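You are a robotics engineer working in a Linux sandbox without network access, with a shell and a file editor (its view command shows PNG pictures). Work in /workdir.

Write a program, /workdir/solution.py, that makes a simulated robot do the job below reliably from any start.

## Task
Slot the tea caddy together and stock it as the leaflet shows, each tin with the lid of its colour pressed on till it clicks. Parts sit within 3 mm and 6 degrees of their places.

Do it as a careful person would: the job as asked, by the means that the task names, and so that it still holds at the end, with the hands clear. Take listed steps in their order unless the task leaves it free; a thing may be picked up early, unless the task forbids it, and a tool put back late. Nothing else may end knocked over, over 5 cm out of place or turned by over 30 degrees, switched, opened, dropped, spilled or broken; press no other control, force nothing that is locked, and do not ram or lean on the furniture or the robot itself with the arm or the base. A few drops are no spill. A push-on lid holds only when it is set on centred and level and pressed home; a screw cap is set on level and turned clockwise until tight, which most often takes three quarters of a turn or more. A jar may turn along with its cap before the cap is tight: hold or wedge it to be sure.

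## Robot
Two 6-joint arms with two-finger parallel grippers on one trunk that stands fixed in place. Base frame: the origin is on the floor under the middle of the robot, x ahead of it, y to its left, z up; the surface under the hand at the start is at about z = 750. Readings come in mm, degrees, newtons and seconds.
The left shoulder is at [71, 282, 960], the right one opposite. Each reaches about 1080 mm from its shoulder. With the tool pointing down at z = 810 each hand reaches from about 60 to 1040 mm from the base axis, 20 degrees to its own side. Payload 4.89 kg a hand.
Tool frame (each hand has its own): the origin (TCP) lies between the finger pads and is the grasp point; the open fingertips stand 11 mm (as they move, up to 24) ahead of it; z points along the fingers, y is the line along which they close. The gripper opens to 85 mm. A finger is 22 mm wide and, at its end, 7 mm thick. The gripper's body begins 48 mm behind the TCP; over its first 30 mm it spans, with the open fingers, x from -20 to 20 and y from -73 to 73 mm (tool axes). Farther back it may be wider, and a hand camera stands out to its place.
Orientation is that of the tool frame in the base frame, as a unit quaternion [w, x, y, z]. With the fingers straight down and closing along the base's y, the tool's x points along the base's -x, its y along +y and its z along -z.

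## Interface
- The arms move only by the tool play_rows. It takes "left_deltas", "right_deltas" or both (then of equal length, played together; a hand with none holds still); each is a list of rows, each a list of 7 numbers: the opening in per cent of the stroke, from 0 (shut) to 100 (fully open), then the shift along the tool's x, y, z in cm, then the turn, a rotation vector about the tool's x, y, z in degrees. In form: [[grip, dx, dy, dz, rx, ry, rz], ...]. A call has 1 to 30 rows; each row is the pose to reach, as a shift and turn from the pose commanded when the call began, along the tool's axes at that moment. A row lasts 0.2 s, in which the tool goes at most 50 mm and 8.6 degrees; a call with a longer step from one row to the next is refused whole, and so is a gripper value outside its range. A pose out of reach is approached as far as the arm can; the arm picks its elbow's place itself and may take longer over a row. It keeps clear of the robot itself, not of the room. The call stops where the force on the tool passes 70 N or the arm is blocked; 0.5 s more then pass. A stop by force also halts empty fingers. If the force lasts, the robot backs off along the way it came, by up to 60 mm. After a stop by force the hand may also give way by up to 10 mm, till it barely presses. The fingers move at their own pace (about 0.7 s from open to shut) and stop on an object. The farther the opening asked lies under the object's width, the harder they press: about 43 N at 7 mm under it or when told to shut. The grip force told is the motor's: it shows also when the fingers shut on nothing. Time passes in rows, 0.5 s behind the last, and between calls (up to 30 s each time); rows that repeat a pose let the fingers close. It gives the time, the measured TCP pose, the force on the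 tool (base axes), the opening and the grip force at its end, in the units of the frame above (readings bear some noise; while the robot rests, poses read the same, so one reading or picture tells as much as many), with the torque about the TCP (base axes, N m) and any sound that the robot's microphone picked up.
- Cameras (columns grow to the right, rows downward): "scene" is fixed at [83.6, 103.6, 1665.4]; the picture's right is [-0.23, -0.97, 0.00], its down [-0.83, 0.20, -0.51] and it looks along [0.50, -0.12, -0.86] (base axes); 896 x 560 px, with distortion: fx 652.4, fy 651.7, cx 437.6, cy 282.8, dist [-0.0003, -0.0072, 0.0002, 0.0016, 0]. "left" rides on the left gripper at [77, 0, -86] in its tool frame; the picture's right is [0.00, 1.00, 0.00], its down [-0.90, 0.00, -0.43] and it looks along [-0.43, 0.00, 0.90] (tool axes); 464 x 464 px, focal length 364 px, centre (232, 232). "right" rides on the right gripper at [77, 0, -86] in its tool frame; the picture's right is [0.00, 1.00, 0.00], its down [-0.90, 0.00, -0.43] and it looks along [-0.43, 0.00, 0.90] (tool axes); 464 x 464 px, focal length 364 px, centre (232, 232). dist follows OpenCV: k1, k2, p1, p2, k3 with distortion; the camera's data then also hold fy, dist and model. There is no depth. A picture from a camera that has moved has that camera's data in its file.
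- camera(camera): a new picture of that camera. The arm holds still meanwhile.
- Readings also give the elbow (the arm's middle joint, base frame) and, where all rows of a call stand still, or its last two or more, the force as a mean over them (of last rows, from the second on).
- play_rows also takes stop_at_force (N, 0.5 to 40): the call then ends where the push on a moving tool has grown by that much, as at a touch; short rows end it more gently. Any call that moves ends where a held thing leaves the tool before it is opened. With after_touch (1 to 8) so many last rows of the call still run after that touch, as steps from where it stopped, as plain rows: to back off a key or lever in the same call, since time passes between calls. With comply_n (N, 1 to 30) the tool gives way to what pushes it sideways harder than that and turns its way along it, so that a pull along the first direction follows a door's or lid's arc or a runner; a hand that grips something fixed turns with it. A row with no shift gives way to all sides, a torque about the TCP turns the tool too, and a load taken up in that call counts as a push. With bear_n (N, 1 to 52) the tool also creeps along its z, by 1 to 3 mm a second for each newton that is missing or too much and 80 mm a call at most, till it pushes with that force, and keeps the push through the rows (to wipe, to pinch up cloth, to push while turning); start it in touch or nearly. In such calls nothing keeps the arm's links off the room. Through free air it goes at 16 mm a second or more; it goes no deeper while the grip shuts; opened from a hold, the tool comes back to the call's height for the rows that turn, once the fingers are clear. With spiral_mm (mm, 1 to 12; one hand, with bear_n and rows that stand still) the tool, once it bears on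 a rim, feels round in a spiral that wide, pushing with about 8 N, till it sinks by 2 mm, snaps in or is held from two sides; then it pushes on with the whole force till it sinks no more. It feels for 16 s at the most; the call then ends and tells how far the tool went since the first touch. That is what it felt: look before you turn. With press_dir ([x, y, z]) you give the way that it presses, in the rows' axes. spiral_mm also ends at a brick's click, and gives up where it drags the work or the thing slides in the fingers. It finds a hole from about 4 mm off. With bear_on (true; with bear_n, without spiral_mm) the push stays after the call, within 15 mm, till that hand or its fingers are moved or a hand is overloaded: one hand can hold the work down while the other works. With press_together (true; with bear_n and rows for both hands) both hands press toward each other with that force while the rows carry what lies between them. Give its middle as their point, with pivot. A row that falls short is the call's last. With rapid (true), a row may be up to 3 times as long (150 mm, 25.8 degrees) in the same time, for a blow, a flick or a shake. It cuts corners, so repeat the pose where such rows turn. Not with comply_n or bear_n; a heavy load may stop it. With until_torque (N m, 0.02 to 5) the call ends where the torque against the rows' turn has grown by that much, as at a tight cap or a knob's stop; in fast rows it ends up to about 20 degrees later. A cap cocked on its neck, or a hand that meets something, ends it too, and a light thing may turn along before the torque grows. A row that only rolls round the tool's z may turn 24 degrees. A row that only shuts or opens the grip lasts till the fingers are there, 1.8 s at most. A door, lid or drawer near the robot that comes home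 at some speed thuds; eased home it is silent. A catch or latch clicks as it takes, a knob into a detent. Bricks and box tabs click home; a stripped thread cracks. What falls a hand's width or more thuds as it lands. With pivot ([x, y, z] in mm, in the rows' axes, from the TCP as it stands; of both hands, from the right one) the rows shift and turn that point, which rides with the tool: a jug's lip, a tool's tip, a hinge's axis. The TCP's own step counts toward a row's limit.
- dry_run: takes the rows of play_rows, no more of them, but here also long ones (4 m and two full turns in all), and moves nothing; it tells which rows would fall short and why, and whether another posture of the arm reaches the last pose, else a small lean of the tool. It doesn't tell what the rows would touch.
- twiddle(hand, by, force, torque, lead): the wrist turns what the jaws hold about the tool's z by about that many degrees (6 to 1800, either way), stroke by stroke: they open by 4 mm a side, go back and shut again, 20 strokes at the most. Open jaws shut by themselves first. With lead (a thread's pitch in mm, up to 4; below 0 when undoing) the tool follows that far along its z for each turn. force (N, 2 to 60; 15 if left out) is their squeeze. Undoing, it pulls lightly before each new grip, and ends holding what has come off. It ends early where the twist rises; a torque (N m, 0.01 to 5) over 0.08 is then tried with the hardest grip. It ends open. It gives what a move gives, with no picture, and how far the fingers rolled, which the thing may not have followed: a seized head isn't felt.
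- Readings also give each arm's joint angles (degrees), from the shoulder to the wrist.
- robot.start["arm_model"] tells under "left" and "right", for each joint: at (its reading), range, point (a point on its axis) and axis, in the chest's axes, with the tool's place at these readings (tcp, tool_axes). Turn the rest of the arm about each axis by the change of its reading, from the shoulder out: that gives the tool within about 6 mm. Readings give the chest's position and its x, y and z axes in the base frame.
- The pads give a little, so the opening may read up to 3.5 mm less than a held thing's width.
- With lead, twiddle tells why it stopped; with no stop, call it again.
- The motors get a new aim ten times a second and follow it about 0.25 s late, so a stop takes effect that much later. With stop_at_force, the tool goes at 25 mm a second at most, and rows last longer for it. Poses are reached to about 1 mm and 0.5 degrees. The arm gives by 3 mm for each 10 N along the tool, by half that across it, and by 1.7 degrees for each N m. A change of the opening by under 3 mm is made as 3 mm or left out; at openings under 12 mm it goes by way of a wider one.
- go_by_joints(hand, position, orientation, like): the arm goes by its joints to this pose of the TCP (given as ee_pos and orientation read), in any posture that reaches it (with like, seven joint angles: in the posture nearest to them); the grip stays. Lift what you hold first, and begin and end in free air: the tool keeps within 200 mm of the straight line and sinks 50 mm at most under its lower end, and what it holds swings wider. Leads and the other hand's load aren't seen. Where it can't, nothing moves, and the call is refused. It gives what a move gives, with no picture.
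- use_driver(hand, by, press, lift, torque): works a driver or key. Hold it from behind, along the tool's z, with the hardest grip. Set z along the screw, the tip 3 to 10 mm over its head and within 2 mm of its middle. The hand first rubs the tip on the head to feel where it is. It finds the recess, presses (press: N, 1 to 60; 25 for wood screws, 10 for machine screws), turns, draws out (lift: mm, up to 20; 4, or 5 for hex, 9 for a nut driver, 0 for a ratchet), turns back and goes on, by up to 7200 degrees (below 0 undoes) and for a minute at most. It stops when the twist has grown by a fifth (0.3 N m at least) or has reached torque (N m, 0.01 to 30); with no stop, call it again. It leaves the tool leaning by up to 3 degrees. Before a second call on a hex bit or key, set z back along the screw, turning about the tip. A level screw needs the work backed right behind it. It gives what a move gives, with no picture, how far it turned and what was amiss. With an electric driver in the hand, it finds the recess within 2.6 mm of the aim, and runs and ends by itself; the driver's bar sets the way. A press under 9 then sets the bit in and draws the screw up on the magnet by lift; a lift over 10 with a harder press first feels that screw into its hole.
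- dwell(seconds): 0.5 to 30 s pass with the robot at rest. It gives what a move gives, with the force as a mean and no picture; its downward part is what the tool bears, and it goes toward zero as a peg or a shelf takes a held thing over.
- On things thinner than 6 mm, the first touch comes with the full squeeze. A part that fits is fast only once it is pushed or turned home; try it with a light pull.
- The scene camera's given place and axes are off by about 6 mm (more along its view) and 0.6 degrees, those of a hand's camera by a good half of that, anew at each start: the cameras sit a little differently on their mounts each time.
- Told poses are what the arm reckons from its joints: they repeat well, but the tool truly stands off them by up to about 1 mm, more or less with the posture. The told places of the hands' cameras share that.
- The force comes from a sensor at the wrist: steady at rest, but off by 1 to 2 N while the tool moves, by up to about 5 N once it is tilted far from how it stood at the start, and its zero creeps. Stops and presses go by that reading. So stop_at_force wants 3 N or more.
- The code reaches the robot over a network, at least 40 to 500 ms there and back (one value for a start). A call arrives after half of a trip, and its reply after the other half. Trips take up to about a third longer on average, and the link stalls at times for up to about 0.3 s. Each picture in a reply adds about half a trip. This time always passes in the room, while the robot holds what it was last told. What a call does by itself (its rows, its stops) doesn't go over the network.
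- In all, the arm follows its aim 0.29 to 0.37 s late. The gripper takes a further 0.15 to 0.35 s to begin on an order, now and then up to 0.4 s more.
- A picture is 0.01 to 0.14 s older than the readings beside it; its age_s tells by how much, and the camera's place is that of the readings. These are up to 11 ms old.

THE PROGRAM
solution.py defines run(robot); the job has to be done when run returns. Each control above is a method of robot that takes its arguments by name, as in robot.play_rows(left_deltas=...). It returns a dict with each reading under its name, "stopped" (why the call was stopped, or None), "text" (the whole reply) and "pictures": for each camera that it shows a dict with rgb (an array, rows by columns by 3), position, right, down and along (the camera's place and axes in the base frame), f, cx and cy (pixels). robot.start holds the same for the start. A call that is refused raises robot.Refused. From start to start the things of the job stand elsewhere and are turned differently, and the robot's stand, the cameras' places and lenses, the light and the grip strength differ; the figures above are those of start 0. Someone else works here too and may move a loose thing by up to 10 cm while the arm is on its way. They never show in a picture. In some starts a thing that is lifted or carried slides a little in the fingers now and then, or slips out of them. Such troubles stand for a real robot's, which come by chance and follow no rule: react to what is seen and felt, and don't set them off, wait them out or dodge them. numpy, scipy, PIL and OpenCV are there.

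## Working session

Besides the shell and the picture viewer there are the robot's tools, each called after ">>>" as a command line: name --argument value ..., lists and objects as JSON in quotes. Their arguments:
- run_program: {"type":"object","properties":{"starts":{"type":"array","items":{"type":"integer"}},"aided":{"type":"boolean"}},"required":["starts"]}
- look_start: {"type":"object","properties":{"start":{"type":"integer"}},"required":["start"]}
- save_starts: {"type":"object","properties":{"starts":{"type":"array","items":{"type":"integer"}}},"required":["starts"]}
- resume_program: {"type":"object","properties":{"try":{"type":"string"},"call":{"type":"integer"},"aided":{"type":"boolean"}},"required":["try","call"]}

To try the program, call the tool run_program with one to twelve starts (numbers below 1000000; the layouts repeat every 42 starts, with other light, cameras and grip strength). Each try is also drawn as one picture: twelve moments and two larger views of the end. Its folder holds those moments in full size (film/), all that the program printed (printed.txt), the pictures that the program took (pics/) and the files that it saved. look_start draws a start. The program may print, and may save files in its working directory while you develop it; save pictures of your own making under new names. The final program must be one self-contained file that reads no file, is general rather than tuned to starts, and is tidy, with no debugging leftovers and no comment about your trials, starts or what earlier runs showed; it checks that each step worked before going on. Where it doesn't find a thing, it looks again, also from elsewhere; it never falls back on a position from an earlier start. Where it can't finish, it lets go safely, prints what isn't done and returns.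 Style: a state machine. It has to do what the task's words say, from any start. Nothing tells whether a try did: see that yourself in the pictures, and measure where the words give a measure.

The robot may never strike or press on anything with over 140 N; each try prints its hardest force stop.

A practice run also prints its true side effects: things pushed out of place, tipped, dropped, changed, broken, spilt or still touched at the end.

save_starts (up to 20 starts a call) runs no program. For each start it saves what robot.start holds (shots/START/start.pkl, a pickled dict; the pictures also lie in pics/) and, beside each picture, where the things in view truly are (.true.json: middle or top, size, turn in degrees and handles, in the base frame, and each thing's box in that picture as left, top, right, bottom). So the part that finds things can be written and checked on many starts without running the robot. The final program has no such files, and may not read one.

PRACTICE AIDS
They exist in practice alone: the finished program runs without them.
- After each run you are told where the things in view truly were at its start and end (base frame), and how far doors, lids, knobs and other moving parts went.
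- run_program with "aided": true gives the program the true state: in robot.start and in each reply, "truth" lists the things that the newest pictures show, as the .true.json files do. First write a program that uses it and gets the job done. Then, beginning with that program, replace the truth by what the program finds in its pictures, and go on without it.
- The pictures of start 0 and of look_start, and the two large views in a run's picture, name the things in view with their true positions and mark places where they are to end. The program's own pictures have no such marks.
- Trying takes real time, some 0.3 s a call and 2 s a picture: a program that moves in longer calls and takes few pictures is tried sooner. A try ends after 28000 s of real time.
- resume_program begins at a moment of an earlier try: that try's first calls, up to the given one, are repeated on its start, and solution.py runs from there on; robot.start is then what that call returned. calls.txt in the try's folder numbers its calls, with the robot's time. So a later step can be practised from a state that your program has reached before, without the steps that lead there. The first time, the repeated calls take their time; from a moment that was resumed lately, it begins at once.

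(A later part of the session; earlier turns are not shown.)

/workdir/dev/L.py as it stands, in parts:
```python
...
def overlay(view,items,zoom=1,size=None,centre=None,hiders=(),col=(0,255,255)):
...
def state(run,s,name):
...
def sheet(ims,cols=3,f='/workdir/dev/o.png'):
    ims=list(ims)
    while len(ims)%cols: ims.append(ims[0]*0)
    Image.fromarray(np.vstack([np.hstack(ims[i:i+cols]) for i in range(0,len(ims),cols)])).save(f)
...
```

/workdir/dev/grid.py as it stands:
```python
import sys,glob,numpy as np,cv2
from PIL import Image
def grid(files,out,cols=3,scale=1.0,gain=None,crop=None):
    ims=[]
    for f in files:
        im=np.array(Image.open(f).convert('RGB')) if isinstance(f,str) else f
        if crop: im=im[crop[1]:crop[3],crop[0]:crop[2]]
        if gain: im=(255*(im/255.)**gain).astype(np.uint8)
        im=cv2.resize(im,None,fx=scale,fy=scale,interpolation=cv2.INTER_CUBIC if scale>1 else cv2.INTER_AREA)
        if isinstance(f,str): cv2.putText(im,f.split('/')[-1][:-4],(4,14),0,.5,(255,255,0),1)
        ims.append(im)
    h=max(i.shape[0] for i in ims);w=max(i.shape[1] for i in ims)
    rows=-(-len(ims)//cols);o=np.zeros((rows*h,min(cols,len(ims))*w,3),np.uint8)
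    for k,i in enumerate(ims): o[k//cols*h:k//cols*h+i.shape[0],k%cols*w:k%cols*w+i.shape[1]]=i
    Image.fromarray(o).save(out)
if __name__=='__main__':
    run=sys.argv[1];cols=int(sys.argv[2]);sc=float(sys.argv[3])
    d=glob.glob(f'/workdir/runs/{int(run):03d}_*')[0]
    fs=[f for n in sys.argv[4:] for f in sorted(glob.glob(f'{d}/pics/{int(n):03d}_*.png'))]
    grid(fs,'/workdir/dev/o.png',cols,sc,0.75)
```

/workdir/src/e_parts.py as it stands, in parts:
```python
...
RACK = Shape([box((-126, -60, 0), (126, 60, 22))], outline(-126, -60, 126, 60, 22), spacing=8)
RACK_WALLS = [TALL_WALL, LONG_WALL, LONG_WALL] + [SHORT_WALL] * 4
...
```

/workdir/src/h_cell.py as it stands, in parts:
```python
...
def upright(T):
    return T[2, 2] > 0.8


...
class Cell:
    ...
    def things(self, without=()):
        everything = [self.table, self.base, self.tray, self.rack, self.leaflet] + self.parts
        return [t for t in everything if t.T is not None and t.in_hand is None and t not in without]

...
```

>>> run_program --starts '[14,20,27,31]'

```text
start 14: the program ran to its end; ended at 653 s after 299 calls; force stops 0; side effects: none; picture: runs/027_start14/film.png
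truly, at the start (base frame, mm): caddy base middle [438.0, 94.0, 760.0], turned -47.0 degrees; short wall middle [643.0, 262.0, 785.0], turned 45.0 degrees; short wall middle [668.0, 238.0, 785.0], turned 45.0 degrees; short wall middle [692.0, 214.0, 785.0], turned 45.0 degrees; short wall middle [716.0, 189.0, 785.0], turned 45.0 degrees; long wall middle [619.0, 286.0, 780.0], turned 45.0 degrees; long wall middle [595.0, 310.0, 780.0], turned 45.0 degrees; tall wall middle [571.0, 334.0, 810.0], turned 45.0 degrees; green tea tin middle [725.0, -67.0, 793.0], turned -45.0 degrees; red tea tin middle [953.0, -56.0, 787.0], turned -118.0 degrees; yellow tea tin middle [809.0, 109.0, 787.0], turned -144.0 degrees; white pot middle [830.0, -55.0, 800.0], turned -145.0 degrees; white name clip middle [564.0, -176.0, 755.0], turned 96.0 degrees; brown pot middle [762.0, 32.0, 800.0], turned 56.0 degrees; brown name clip middle [655.0, -88.0, 766.0], turned 36.0 degrees; blue pot middle [915.0, 69.0, 794.0], turned -44.0 degrees
truly, at the end (base frame, mm): caddy base middle [438.0, 94.0, 760.0], turned -47.0 degrees; short wall middle [507.0, 19.0, 787.0], turned 43.0 degrees; short wall middle [461.0, 69.0, 787.0], turned 43.0 degrees; short wall middle [414.0, 118.0, 787.0], turned 43.0 degrees; short wall middle [368.0, 168.0, 787.0], turned 43.0 degrees; long wall middle [388.0, 47.0, 792.0], turned 133.0 degrees; long wall middle [595.0, 312.0, 780.0], turned 44.0 degrees; tall wall middle [572.0, 336.0, 810.0], turned 44.0 degrees; green tea tin middle [725.0, -67.0, 793.0], turned -45.0 degrees; red tea tin middle [953.0, -56.0, 787.0], turned -118.0 degrees; yellow tea tin middle [809.0, 109.0, 787.0], turned -144.0 degrees; white pot middle [830.0, -55.0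, 800.0], turned -145.0 degrees; white name clip middle [564.0, -176.0, 755.0], turned 96.0 degrees; brown pot middle [762.0, 32.0, 800.0], turned 56.0 degrees; brown name clip middle [655.0, -88.0, 766.0], turned 36.0 degrees; blue pot middle [915.0, 69.0, 794.0], turned -44.0 degrees
Not done: long wall, tall wall, white name clip, brown name clip, blue name clip, green tin, red tin, yellow tin, green lid, red lid, yellow lid, white pot, brown pot, blue pot (the long wall is not to be found).
299 calls survey@151

start 20: the program ran to its end; ended at 1461 s after 510 calls; force stops 0; side effects: none; picture: runs/027_start20/film.png
truly, at the start (base frame, mm): caddy base middle [346.0, 359.0, 760.0], turned -3.0 degrees; short wall middle [370.0, 590.0, 785.0], turned 90.0 degrees; short wall middle [404.0, 590.0, 785.0], turned 90.0 degrees; short wall middle [438.0, 590.0, 785.0], turned 90.0 degrees; short wall middle [472.0, 590.0, 785.0], turned 90.0 degrees; long wall middle [336.0, 590.0, 780.0], turned 90.0 degrees; long wall middle [302.0, 590.0, 780.0], turned 90.0 degrees; tall wall middle [268.0, 590.0, 810.0], turned 90.0 degrees; green tea tin middle [660.0, 415.0, 793.0], turned 0.0 degrees; red tea tin middle [786.0, 353.0, 793.0], turned -65.0 degrees; yellow tea tin middle [582.0, 322.0, 793.0], turned -135.0 degrees; white pot middle [629.0, 635.0, 794.0], turned -174.0 degrees; white name clip middle [827.0, 230.0, 760.0], turned 155.0 degrees; brown pot middle [666.0, 556.0, 797.0], turned 94.0 degrees; brown name clip middle [489.0, 229.0, 760.0], turned 43.0 degrees; blue pot middle [583.0, 524.0, 800.0], turned -123.0 degrees
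truly, at the end (base frame, mm): caddy base middle [346.0, 359.0, 760.0], turned -2.0 degrees; short wall middle [448.0, 355.0, 787.0], turned 88.0 degrees; short wall middle [244.0, 363.0, 787.0], turned 88.0 degrees; short wall middle [380.0, 358.0, 787.0], turned 88.0 degrees; short wall middle [312.0, 360.0, 787.0], turned 88.0 degrees; long wall middle [344.0, 291.0, 792.0], turned -2.0 degrees; long wall middle [347.0, 359.0, 792.0], turned 178.0 degrees; tall wall middle [349.0, 427.0, 822.0], turned 178.0 degrees; green tea tin middle [660.0, 415.0, 793.0], turned 0.0 degrees; red tea tin middle [786.0, 353.0, 793.0], turned -65.0 degrees; yellow tea tin middle [582.0, 322.0, 793.0], turned -135.0 degrees; white pot middle [629.0, 635.0, 794.0], turned -174.0 degrees; white name clip middle [827.0, 230.0, 760.0], turned 155.0 degrees; brown pot middle [666.0, 556.0, 797.0], turned 94.0 degrees; brown name clip middle [489.0, 229.0, 760.0], turned 43.0 degrees; blue pot middle [583.0, 524.0, 800.0], turned -123.0 degrees
Not done: white name clip, brown name clip, blue name clip, green tin, red tin, yellow tin, green lid, red lid, yellow lid, white pot, brown pot, blue pot (the long wall slipped out of the fingers).
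510 calls survey@70 recover@84 replan@86 put_back@97 survey@110 survey@141 survey@150 survey@158 survey@166 survey@174 survey@182 survey@213 survey@227 survey@358

start 27: the program ran to its end; ended at 440 s after 221 calls; force stops 0; side effects: none; picture: runs/027_start27/film.png
truly, at the start (base frame, mm): caddy base middle [500.0, 136.0, 760.0], turned -49.0 degrees; short wall middle [679.0, 297.0, 785.0], turned 45.0 degrees; short wall middle [703.0, 273.0, 785.0], turned 45.0 degrees; short wall middle [727.0, 249.0, 785.0], turned 45.0 degrees; short wall middle [751.0, 225.0, 785.0], turned 45.0 degrees; long wall middle [655.0, 321.0, 780.0], turned 45.0 degrees; long wall middle [631.0, 345.0, 780.0], turned 45.0 degrees; tall wall middle [607.0, 369.0, 810.0], turned 45.0 degrees; green tea tin middle [760.0, -32.0, 793.0], turned -45.0 degrees; red tea tin middle [872.0, -163.0, 787.0], turned -114.0 degrees; yellow tea tin middle [700.0, 28.0, 793.0], turned -45.0 degrees; white pot middle [942.0, 122.0, 794.0], turned 47.0 degrees; white name clip middle [945.0, -94.0, 760.0], turned 173.0 degrees; brown pot middle [890.0, 181.0, 794.0], turned -109.0 degrees; brown name clip middle [781.0, 163.0, 760.0], turned 159.0 degrees; blue pot middle [861.0, -25.0, 800.0], turned -65.0 degrees
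truly, at the end (base frame, mm): caddy base middle [500.0, 136.0, 760.0], turned -49.0 degrees; short wall middle [567.0, 58.0, 787.0], turned 41.0 degrees; short wall middle [523.0, 110.0, 787.0], turned 41.0 degrees; short wall middle [478.0, 161.0, 787.0], turned 41.0 degrees; short wall middle [433.0, 212.0, 787.0], turned 41.0 degrees; long wall middle [449.0, 90.0, 792.0], turned 131.0 degrees; long wall middle [500.0, 135.0, 792.0], turned 131.0 degrees; tall wall middle [552.0, 180.0, 822.0], turned 131.0 degrees; green tea tin middle [760.0, -32.0, 793.0], turned -45.0 degrees; red tea tin middle [872.0, -163.0, 787.0], turned -114.0 degrees; yellow tea tin middle [700.0, 28.0, 793.0], turned -45.0 degrees; white pot middle [942.0, 122.0, 794.0], turned 47.0 degrees; white name clip middle [945.0, -94.0, 760.0], turned 173.0 degrees; brown pot middle [890.0, 181.0, 794.0], turned -109.0 degrees; brown name clip middle [781.0, 163.0, 760.0], turned 159.0 degrees; blue pot middle [861.0, -25.0, 800.0], turned -65.0 degrees
Not done: white name clip, brown name clip, blue name clip, green tin, red tin, yellow tin, green lid, red lid, yellow lid, white pot, brown pot, blue pot (dropped).
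221 calls

start 31: the program ran to its end; ended at 253 s after 106 calls; force stops 0; side effects: none; picture: runs/027_start31/film.png
truly, at the start (base frame, mm): caddy base middle [439.0, 135.0, 760.0], turned -41.0 degrees; short wall middle [608.0, 296.0, 785.0], turned 40.0 degrees; short wall middle [629.0, 269.0, 785.0], turned 40.0 degrees; short wall middle [651.0, 243.0, 785.0], turned 40.0 degrees; short wall middle [673.0, 217.0, 785.0], turned 40.0 degrees; long wall middle [586.0, 322.0, 780.0], turned 40.0 degrees; long wall middle [564.0, 348.0, 780.0], turned 40.0 degrees; tall wall middle [542.0, 374.0, 810.0], turned 40.0 degrees; green tea tin middle [689.0, -32.0, 793.0], turned -45.0 degrees; red tea tin middle [888.0, 136.0, 787.0], turned 63.0 degrees; yellow tea tin middle [762.0, 195.0, 787.0], turned -46.0 degrees; white pot middle [750.0, -100.0, 800.0], turned 143.0 degrees; white name clip middle [693.0, -233.0, 764.0], turned -65.0 degrees; brown pot middle [682.0, 84.0, 800.0], turned -79.0 degrees; brown name clip middle [649.0, -256.0, 760.0], turned -47.0 degrees; blue pot middle [803.0, -47.0, 800.0], turned -158.0 degrees
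truly, at the end (base frame, mm): caddy base middle [439.0, 135.0, 760.0], turned -41.0 degrees; short wall middle [608.0, 296.0, 785.0], turned 40.0 degrees; short wall middle [629.0, 269.0, 785.0], turned 40.0 degrees; short wall middle [651.0, 243.0, 785.0], turned 40.0 degrees; short wall middle [671.0, 214.0, 774.0], turned 36.0 degrees; long wall middle [586.0, 322.0, 780.0], turned 40.0 degrees; long wall middle [564.0, 348.0, 780.0], turned 40.0 degrees; tall wall middle [542.0, 374.0, 810.0], turned 40.0 degrees; green tea tin middle [689.0, -32.0, 793.0], turned -45.0 degrees; red tea tin middle [888.0, 136.0, 787.0], turned 63.0 degrees; yellow tea tin middle [762.0, 195.0, 787.0], turned -46.0 degrees; white pot middle [750.0, -100.0, 800.0], turned 143.0 degrees; white name clip middle [693.0, -233.0, 764.0], turned -65.0 degrees; brown pot middle [682.0, 84.0, 800.0], turned -79.0 degrees; brown name clip middle [649.0, -256.0, 760.0], turned -47.0 degrees; blue pot middle [803.0, -47.0, 800.0], turned -158.0 degrees
Not done: short wall, short wall, short wall, short wall, long wall, long wall, tall wall, white name clip, brown name clip, blue name clip, green tin, red tin, yellow tin, green lid, red lid, yellow lid, white pot, brown pot, blue pot (the short wall cannot be got at).
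106 calls survey@68 recover@79 recover@84 recover@89 recover@94 recover@99 recover@104
```

```bash
cd /workdir; for s in 14 20 27 31; do echo == $s; grep -E "^drop|find |^recover|STOPOVER|STOP .*(force|block)|thud|put_back" runs/027_start$s/log.txt | grep -vE "find .* 10 |find .* 2[0-9] .*0\)" | cut -c1-130 | awk 'NR<=34'; done
```

```text
== 14
   find green lid 16 0.91 ([644.7, 77.0, 3.4], 5)
   find red lid 16 0.93 ([372.8, 182.1, 6.0], 0)
   find yellow lid 16 0.97 ([660.8, 163.0, 0.0], 0)
   find green tin 16 0.79 ([489.1, 214.1, 6.0], 0)
   find red tin 16 0.93 ([642.9, 383.5, 0.0], 0)
   find yellow tin 16 0.91 ([424.1, 397.9, 0.0], 0)
   find white pot 16 0.95 ([555.2, 297.1, 6.0], 0)
   find brown pot 16 0.86 ([445.0, 310.2, 6.0], 0)
   find blue pot 16 0.9 ([527.1, 444.9, -0.0], 0)
   find white name clip 16 0.87 ([458.8, 31.7, 6.0], 90)
   find brown name clip 16 0.84 ([454.0, 150.2, 6.0], 0)
   find blue name clip 16 0.84 ([559.9, 372.1, -0.0], 0)
drop long wall [4.0, -4.8, 37.9, 0.4, -1.5, 2.7]
   find long wall 3 0.8 ([143.7, 381.7, 24.5], 90)
   plan left STOPOVER 47.2 lean 90 open 25.74111389796266
   plan left STOPOVER 4.6 lean 0 open 16.0
   plan left STOPOVER 4.6 lean 0 open 16.0
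   plan left STOPOVER 4.6 lean 0 open 16.0
   plan left STOPOVER 4.6 lean 0 open 16.0
   plan left STOPOVER 4.6 lean 0 open 16.0
   plan left STOPOVER 4.6 lean 0 open 16.0
== 20
   find green lid 16 0.93 ([660.5, 252.0, -0.0], 0)
   find red lid 16 0.93 ([615.4, 478.8, 0.0], 0)
   find yellow lid 16 0.84 ([481.0, 33.4, 4.9], 8)
   find green tin 16 0.8 ([489.3, 214.3, 6.0], 0)
   find red tin 16 0.93 ([615.2, 152.2, 6.0], 0)
   find yellow tin 16 0.87 ([411.3, 121.2, 6.0], 0)
   find white pot 16 0.96 ([457.8, 434.6, 0.0], 0)
   find brown pot 16 0.92 ([495.3, 349.2, 5.1], 8)
   find blue pot 16 0.9 ([412.2, 323.4, 6.0], 0)
   find white name clip 16 0.77 ([655.4, 29.7, 0.0], 0)
   find brown name clip 16 0.78 ([317.7, 29.2, 0.2], 0)
   find blue name clip 16 0.89 ([507.0, 134.4, 6.0], 0)
drop short wall [0.9, -4.1, 43.9, 0.6, 1.7, 1.4]
   find short wall 3 0.85 ([303.6, 397.2, 19.3], 43)
   plan left STOPOVER 23.8 lean 43 open 25.74111389796266
recover short wall call 84 pic 32 t 206 the short wall slipped out of the fingers
put_back short wall call 97 pic 33 t 259 
   find short wall 3 0.86 ([298.3, 392.5, 29.9], 91)
   plan left STOPOVER 6.3 lean 3 open 16.0
   find short wall 3 0.86 ([298.7, 392.7, 29.8], 90)
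   find short wall 3 0.84 ([298.7, 392.6, 30.0], 91)
   find short wall 3 0.84 ([298.6, 392.6, 29.9], 90)
   find short wall 3 0.84 ([298.6, 392.4, 29.9], 90)
   find short wall 3 0.83 ([298.7, 392.5, 29.9], 90)
   find short wall 3 0.88 ([236.0, 390.1, 8.3], 3)
   find short wall 3 0.85 ([298.9, 392.5, 30.4], 91)
   find short wall 3 0.95 ([299.0, 392.3, 29.8], 90)
   plan left STOPOVER 8.9 lean 0 open 65.0
   plan left STOPOVER 40.3 lean 90 open 21.459553513993036
   plan left STOPOVER 9.1 lean 0 open 65.0
   plan left STOPOVER 40.3 lean 90 open 21.459553513993036
drop short wall [1.1, -6.7, 26.2, 0.3, -0.7, 0.2]
   find short wall 3 0.84 ([206.8, 393.1, 22.5], 0)
drop long wall [-5.3, 7.5, 36.2, 1.7, -2.6, -3.0]
== 27
   find green lid 16 0.86 ([650.9, 93.7, -0.0], 0)
   find red lid 16 0.92 ([411.2, 291.3, 6.0], 0)
   find yellow lid 16 0.9 ([549.1, 117.3, 6.0], 0)
   find green tin 16 0.79 ([489.3, 214.2, 6.0], 0)
   find red tin 16 0.92 ([660.8, 200.2, -0.0], 0)
   find yellow tin 16 0.83 ([404.2, 214.2, 6.0], 0)
   find white pot 16 0.9 ([508.7, 451.7, 0.0], 0)
   find brown pot 16 0.92 ([430.7, 456.5, 0.0], 0)
   find blue pot 16 0.82 ([555.5, 290.3, 6.0], 0)
   find white name clip 16 0.57 ([663.7, 301.3, -0.0], 0)
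   find white name clip 17 0.59 ([663.9, 301.3, -0.0], 0)
   find white name clip 18 0.72 ([663.9, 301.2, -0.0], 0)
   find brown name clip 18 0.81 ([366.5, 366.8, -0.0], 0)
   find blue name clip 18 0.9 ([462.8, 39.8, 5.5], 90)
drop short wall [3.1, -8.1, 45.4, -1.4, 2.0, 3.0]
   plan left STOPOVER 4.6 lean 0 open 16.0
== 31
   find green lid 16 0.93 ([599.1, 470.9, 0.0], 0)
   find red lid 16 0.94 ([404.2, 129.2, 6.0], 0)
   find yellow lid 16 0.94 ([548.0, 120.0, 6.0], 0)
   find green tin 16 0.81 ([489.2, 214.1, 6.0], 0)
   find red tin 16 0.93 ([511.1, 472.7, -0.0], 0)
   find yellow tin 16 0.91 ([379.6, 426.2, -0.0], 0)
   find white pot 16 0.93 ([580.2, 209.2, 6.0], 0)
   find brown pot 16 0.77 ([402.2, 291.2, 6.0], 0)
   find blue pot 16 0.83 ([580.4, 283.0, 6.0], 0)
   find white name clip 16 0.86 ([632.9, 74.7, 3.5], 6)
   find brown name clip 16 0.75 ([619.1, 27.0, 0.0], 0)
   find blue name clip 16 0.86 ([646.0, 196.9, -0.0], 0)
drop short wall [0.7, -3.0, 48.6, 2.6, 0.8, -2.4]
   find short wall 3 0.85 ([328.9, 370.6, 24.5], 90)
recover short wall call 79 pic 32 t 176 the short wall cannot be got at
recover short wall call 84 pic 34 t 189 the short wall cannot be got at
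recover short wall call 89 pic 36 t 204 the short wall cannot be got at
recover short wall call 94 pic 38 t 218 the short wall cannot be got at
recover short wall call 99 pic 40 t 232 the short wall cannot be got at
recover short wall call 104 pic 42 t 247 the short wall cannot be got at
```

```bash
cd /workdir; awk '/^drop/{p=1} p' runs/027_start14/log.txt | cut -c1-100 | head -64 | tr '\n' '|' | sed 's/|   */|/g'; echo; tail -12 runs/027_start14/log.txt | cut -c1-100| tr '\n' '|' | sed 's/|   */|/g'
```

```text
drop long wall [4.0, -4.8, 37.9, 0.4, -1.5, 2.7]|sight long wall call 146 pic 43 t 302 |fit long wall 1 0.29 [1.4, 0.5]|fit long wall 2 0.33 [8.8, 0.8]|survey long wall call 151 pic 45 t 314 the long wall is not to be found|find long wall 3 0.8 ([143.7, 381.7, 24.5], 90)|sight long wall call 158 pic 48 t 327 |fit long wall 1 0.83 [0.8, 0.2]|plan left STOPOVER 47.2 lean 90 open 25.74111389796266|fit_level 1 0.97 [0.7, 0.2]|fit long wall 2 0.88 [0.3, 0.0]|fit_held [-0.0, 0.1, -0.4]|feel 6 True 0.6 [0.3, 0.5, 0.4]|sight long wall call 172 pic 51 t 374 |fit long wall 1 0.96 [2.4, 0.3]|plan left final 5.3 lean 0 open 16.0|fit_level 1 1.0 [0.3, 0.0]|fit long wall 2 0.98 [0.3, 0.5]|fit_held [-0.0, 0.0, -0.3]|feel 6 True 0.4 [-0.2, 0.5, 0.1]|feel 22 True 0.4 [-0.4, 0.6, 0.9]|fit_level 1 0.86 [0.5, 0.1]|fit long wall 1 0.95 [0.8, 1.2]|error [0.0, 0.0, 0.0] True|sight long wall call 189 pic 55 t 415 |fit long wall 1 0.93 [0.2, 0.2]|sight tall wall call 191 pic 56 t 420 |fit tall wall 1 0.9 [0.2, 0.4]|plan left STOPOVER 4.6 lean 0 open 16.0|fit_level 1 1.0 [0.5, 0.2]|fit tall wall 2 0.95 [0.1, 0.3]|fit_held [-0.0, 0.4, -0.4]|feel 6 True -0.1 [-0.6, 0.0, 0.6]|follow rack True [1.0, 0.0]|fit tall wall 1 0.88 [0.9, 0.4]|sight long wall call 207 pic 60 t 453 |fit long wall 1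 0.94 [0.4, 0.3]|sight tall wall call 209 pic 61 t 455 |fit tall wall 1 0.96 [0.4, 0.1]|plan left STOPOVER 4.6 lean 0 open 16.0|fit_level 1 1.0 [0.6, 0.1]|fit tall wall 2 0.95 [0.6, 0.3]|fit_held [-0.0, 0.6, -0.4]|feel 7 True 13.9 [0.0, 1.0, -1.4]|STOP 221 None []|feel 6 True 0.2 [0.6, 0.8, 0.5]|follow rack True [2.3, 0.5]|fit tall wall 1 0.88 [3.2, 0.3]|sight long wall call 226 pic 65 t 506 |fit long wall 1 0.93 [0.4, 0.3]|sight tall wall call 228 pic 66 t 509 |fit tall wall 1 0.89 [0.1, 0.1]|plan left STOPOVER 4.6 lean 0 open 16.0|fit_level 1 0.99 [1.1, 0.1]|fit tall wall 2 0.92 [0.0, 0.1]|fit_held [-0.0, -0.6, 0.2]|feel 6 True 1.3 [0.3, 0.7, 0.0]|fit tall wall 1 0.94 [0.6, 0.3]|sight long wall call 244 pic 70 t 542 |fit long wall 1 0.94 [0.1, 0.1]|sight tall wall call 246 pic 71 t 544 |fit tall wall 1 0.94 [0.3, 0.1]|plan left STOPOVER 4.6 lean 0 open 16.0|fit_level 1 1.0 [0.4, 0.1]|
   fit tall wall 1 0.92 [0.2, 0.4]|sight long wall call 280 pic 80 t 613 |fit long wall 1 0.92 [0.4, 0.2]|sight tall wall call 282 pic 81 t 616 |fit tall wall 1 0.95 [0.1, 0.1]|plan left STOPOVER 4.6 lean 0 open 16.0|fit_level 1 0.99 [0.2, 0.1]|fit tall wall 2 0.96 [0.1, 0.2]|fit_held [-0.0, -0.5, 0.2]|feel 6 True 1.3 [-0.1, 1.2, -0.1]|fit tall wall 1 0.91 [0.4, 0.3]|finish tall wall call 298 pic 85 t 649 |
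```

```bash
cd /workdir; awk '/^drop/{p=1} p' runs/027_start20/log.txt | cut -c1-100 | sed 's/ pic [0-9]* t [0-9]*//; s/short wall/sw/g; s/ is not to be found/?/' | head -100 | tr '\n' '|' | sed 's/|   */|/g'; grep -A12 -E "^#(8[2-4]) " runs/027_start20/trace.txt | grep -E "^#|left_(ee|force|open|grip)|stopped" | tr '\n' ' '
```

```text
drop sw [0.9, -4.1, 43.9, 0.6, 1.7, 1.4]|sight sw call 68 |fit sw 1 0.2 [6.6, 0.2]|survey sw call 70 the sw?|find sw 3 0.85 ([303.6, 397.2, 19.3], 43)|sight sw call 77 |fit sw 1 0.87 [0.2, 0.2]|plan left STOPOVER 23.8 lean 43 open 25.74111389796266|fit_level 1 0.84 [0.2, 0.0]|fit sw 2 0.85 [0.6, 0.9]|recover sw call 84 the sw slipped out of the fingers|feel 25 False 102.3 [-0.3, -0.5, -0.6]|replan sw call 86 |fit_held NONE|feel 7 True 14.7 [0.0, -0.7, 1.0]|STOP 91 None []|feel 7 True 11.3 [0.4, 0.2, 1.6]|STOP 93 None []|feel 7 True 10.6 [0.6, -0.6, 1.5]|put_back sw call 97 |fit_held NONE|feel 7 True 13.5 [0.4, -0.6, 0.5]|STOP 102 None []|feel 6 True 6.4 [0.4, -0.3, 1.5]|sight sw call 106 |fit sw 1 0.31 [9.2, 0.4]|fit sw 2 0.28 [8.6, 0.9]|survey sw call 110 the sw?|find sw 3 0.86 ([298.3, 392.5, 29.9], 91)|sight sw call 117 |fit sw 1 0.5 [6.3, 0.2]|fit sw 2 0.93 [2.4, 1.8]|sight sw call 122 |fit sw 1 0.91 [0.3, 2.6]|plan left STOPOVER 6.3 lean 3 open 16.0|fit_level 1 0.99 [0.5, 0.0]|fit sw 2 0.92 [0.3, 0.1]|fit_held [0.8, -0.1, 0.0]|feel 6 True 0.0 [-0.3, -0.1, 1.1]|fit sw 1 0.9 [1.2, 0.2]|sight sw call 139 |fit sw 1 0.1 [0.3, 0.2]|survey sw call 141 the sw?|find sw 3 0.86 ([298.7, 392.7, 29.8], 90)|sight sw call 148 |fit sw 1 0.1 [3.3, 0.2]|survey sw call 150 the sw?|find sw 3 0.84 ([298.7, 392.6, 30.0], 91)|sight sw call 156 |fit sw 1 0.0 [0.0, 0.0]|survey sw call 158 the sw?|find sw 3 0.84 ([298.6, 392.6, 29.9], 90)|sight sw call 164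 |fit sw 1 0.0 [0.0, 0.0]|survey sw call 166 the sw?|find sw 3 0.84 ([298.6, 392.4, 29.9], 90)|sight sw call 172 |fit sw 1 0.0 [0.0, 0.0]|survey sw call 174 the sw?|find sw 3 0.83 ([298.7, 392.5, 29.9], 90)|sight sw call 180 |fit sw 1 0.0 [0.0, 0.0]|survey sw call 182 the sw?|find sw 3 0.88 ([236.0, 390.1, 8.3], 3)|sight sw call 188 |fit sw 1 0.98 [0.2, 0.4]|plan left final 17.5 lean 38 open 16.0|fit_level 1 0.69 [0.1, 0.2]|fit sw 2 0.89 [2.2, 2.4]|fit_held [0.1, -0.6, 0.9]|feel 6 True 3.4 [0.2, -0.3, 0.4]|feel 18 True 3.3 [0.1, -0.9, 0.6]|fit_level 1 0.91 [0.5, 0.1]|fit sw 1 0.91 [2.3, 0.2]|error [0.0, -0.0, 0.0] True|sight sw call 208 |fit sw 1 0.26 [8.3, 0.4]|fit sw 2 0.36 [6.8, 1.7]|survey sw call 213 the sw?|find sw 3 0.85 ([298.9, 392.5, 30.4], 91)|sight sw call 220 |fit sw 1 0.96 [1.0, 0.5]|sight sw call 222 |fit sw 1 0.25 [10.0, 0.8]|fit sw 2 0.26 [6.6, 0.9]|survey sw call 227 the sw?|find sw 3 0.95 ([299.0, 392.3, 29.8], 90)|sight sw call 233 |fit sw 1 0.96 [0.5, 0.3]|plan left STOPOVER 8.9 lean 0 open 65.0|fit_level 1 1.0 [0.6, 0.0]|fit sw 2 0.97 [0.4, 0.1]|fit_held [0.5, -0.3, 0.1]|feel 6 True 0.6 [-0.4, -0.1, 0.5]|sight sw call 247 |fit sw 1 0.82 [0.5, 0.2]|plan left STOPOVER 40.3 lean 90 open 21.459553513993036|fit_level 1 0.94 [0.6, 0.0]|fit sw 2 0.89 [0.2, 0.0]|fit_held [0.5, 1.1, -0.3]|#82 play_rows [('stop_at_force', 8)] left_ee_pos: [439.1, 597.5, 819.5] left_force: [0.2, 0.0, 0.5] left_opening: 26.0 left_gripper_force: 0.0 #83 play_rows [] left_ee_pos: [439.1, 597.5, 821.2] left_force: [-0.7, -0.5, 4.7] left_opening: 17.6 left_gripper_force: 36.6 #84 play_rows [] left_ee_pos: [439.0, 597.2, 913.1] left_force: [-0.1, -0.6, -0.6] left_opening: 10.1 left_gripper_force: 36.4 #85 play_rows [] 
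```

```bash
cd /workdir/dev; cat > t61.py <<'E'
from L import *
ims=[]
for a in sys.argv[1:]:
    run,s,st,k=a.split(',');j=state(int(run),int(s),st);c=j.cell;v=j.views[int(k)]
    ims.append(overlay(v,[(p.shape,p.T) for p in c.things() if p.shape in RACK_WALLS and (p is j.thing or not upright(p.T))] or [(RACK,c.rack.T)],1,440,j.thing.middle if j.thing.T is not None else c.rack.middle))
sheet(ims,3)
E
ls ../runs/027_start20 | grep -E "state_(0[789]|1[0-4])" | tr '\n' ' '; python t61.py 27,20,079_choose,0 27,20,116_find,0 27,31,079_rec,0
```

```text
state_077_find_stock.pkl state_077_sight.pkl state_079_choose.pkl state_084_recover.pkl state_086_carry.pkl state_097_carry.pkl state_106_check.pkl state_106_sight.pkl state_117_find_stock.pkl state_117_sight.pkl state_122_choose.pkl state_122_sight.pkl state_125_choose.pkl state_130_carry.pkl state_137_check.pkl state_139_sight.pkl state_148_find_stock.pkl state_148_sight.pkl Traceback (most recent call last):
  File "/workdir/dev/t61.py", line 4, in <module>
    run,s,st,k=a.split(',');j=state(int(run),int(s),st);c=j.cell;v=j.views[int(k)]
                              ~~~~~^^^^^^^^^^^^^^^^^^^^
  File "/workdir/dev/L.py", line 63, in state
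    f=name if '/' in name else glob.glob(f'/workdir/runs/{int(run):03d}_start{s}/state_{name}*')[0]
                               ~~~~~~~~~~~~~~~~~~~~~~~~~~~~~~~~~~~~~~~~~~~~~~~~~~~~~~~~~~~~~~~~~^^^
IndexError: list index out of range
```

```bash
cd /workdir/dev; python t61.py 27,20,079_choose,0 27,20,117_find,0 27,20,148_find,1 27,20,148_find,2 27,20,125_choose,0 27,31,079_rec,0
```

```text
(no output)
```

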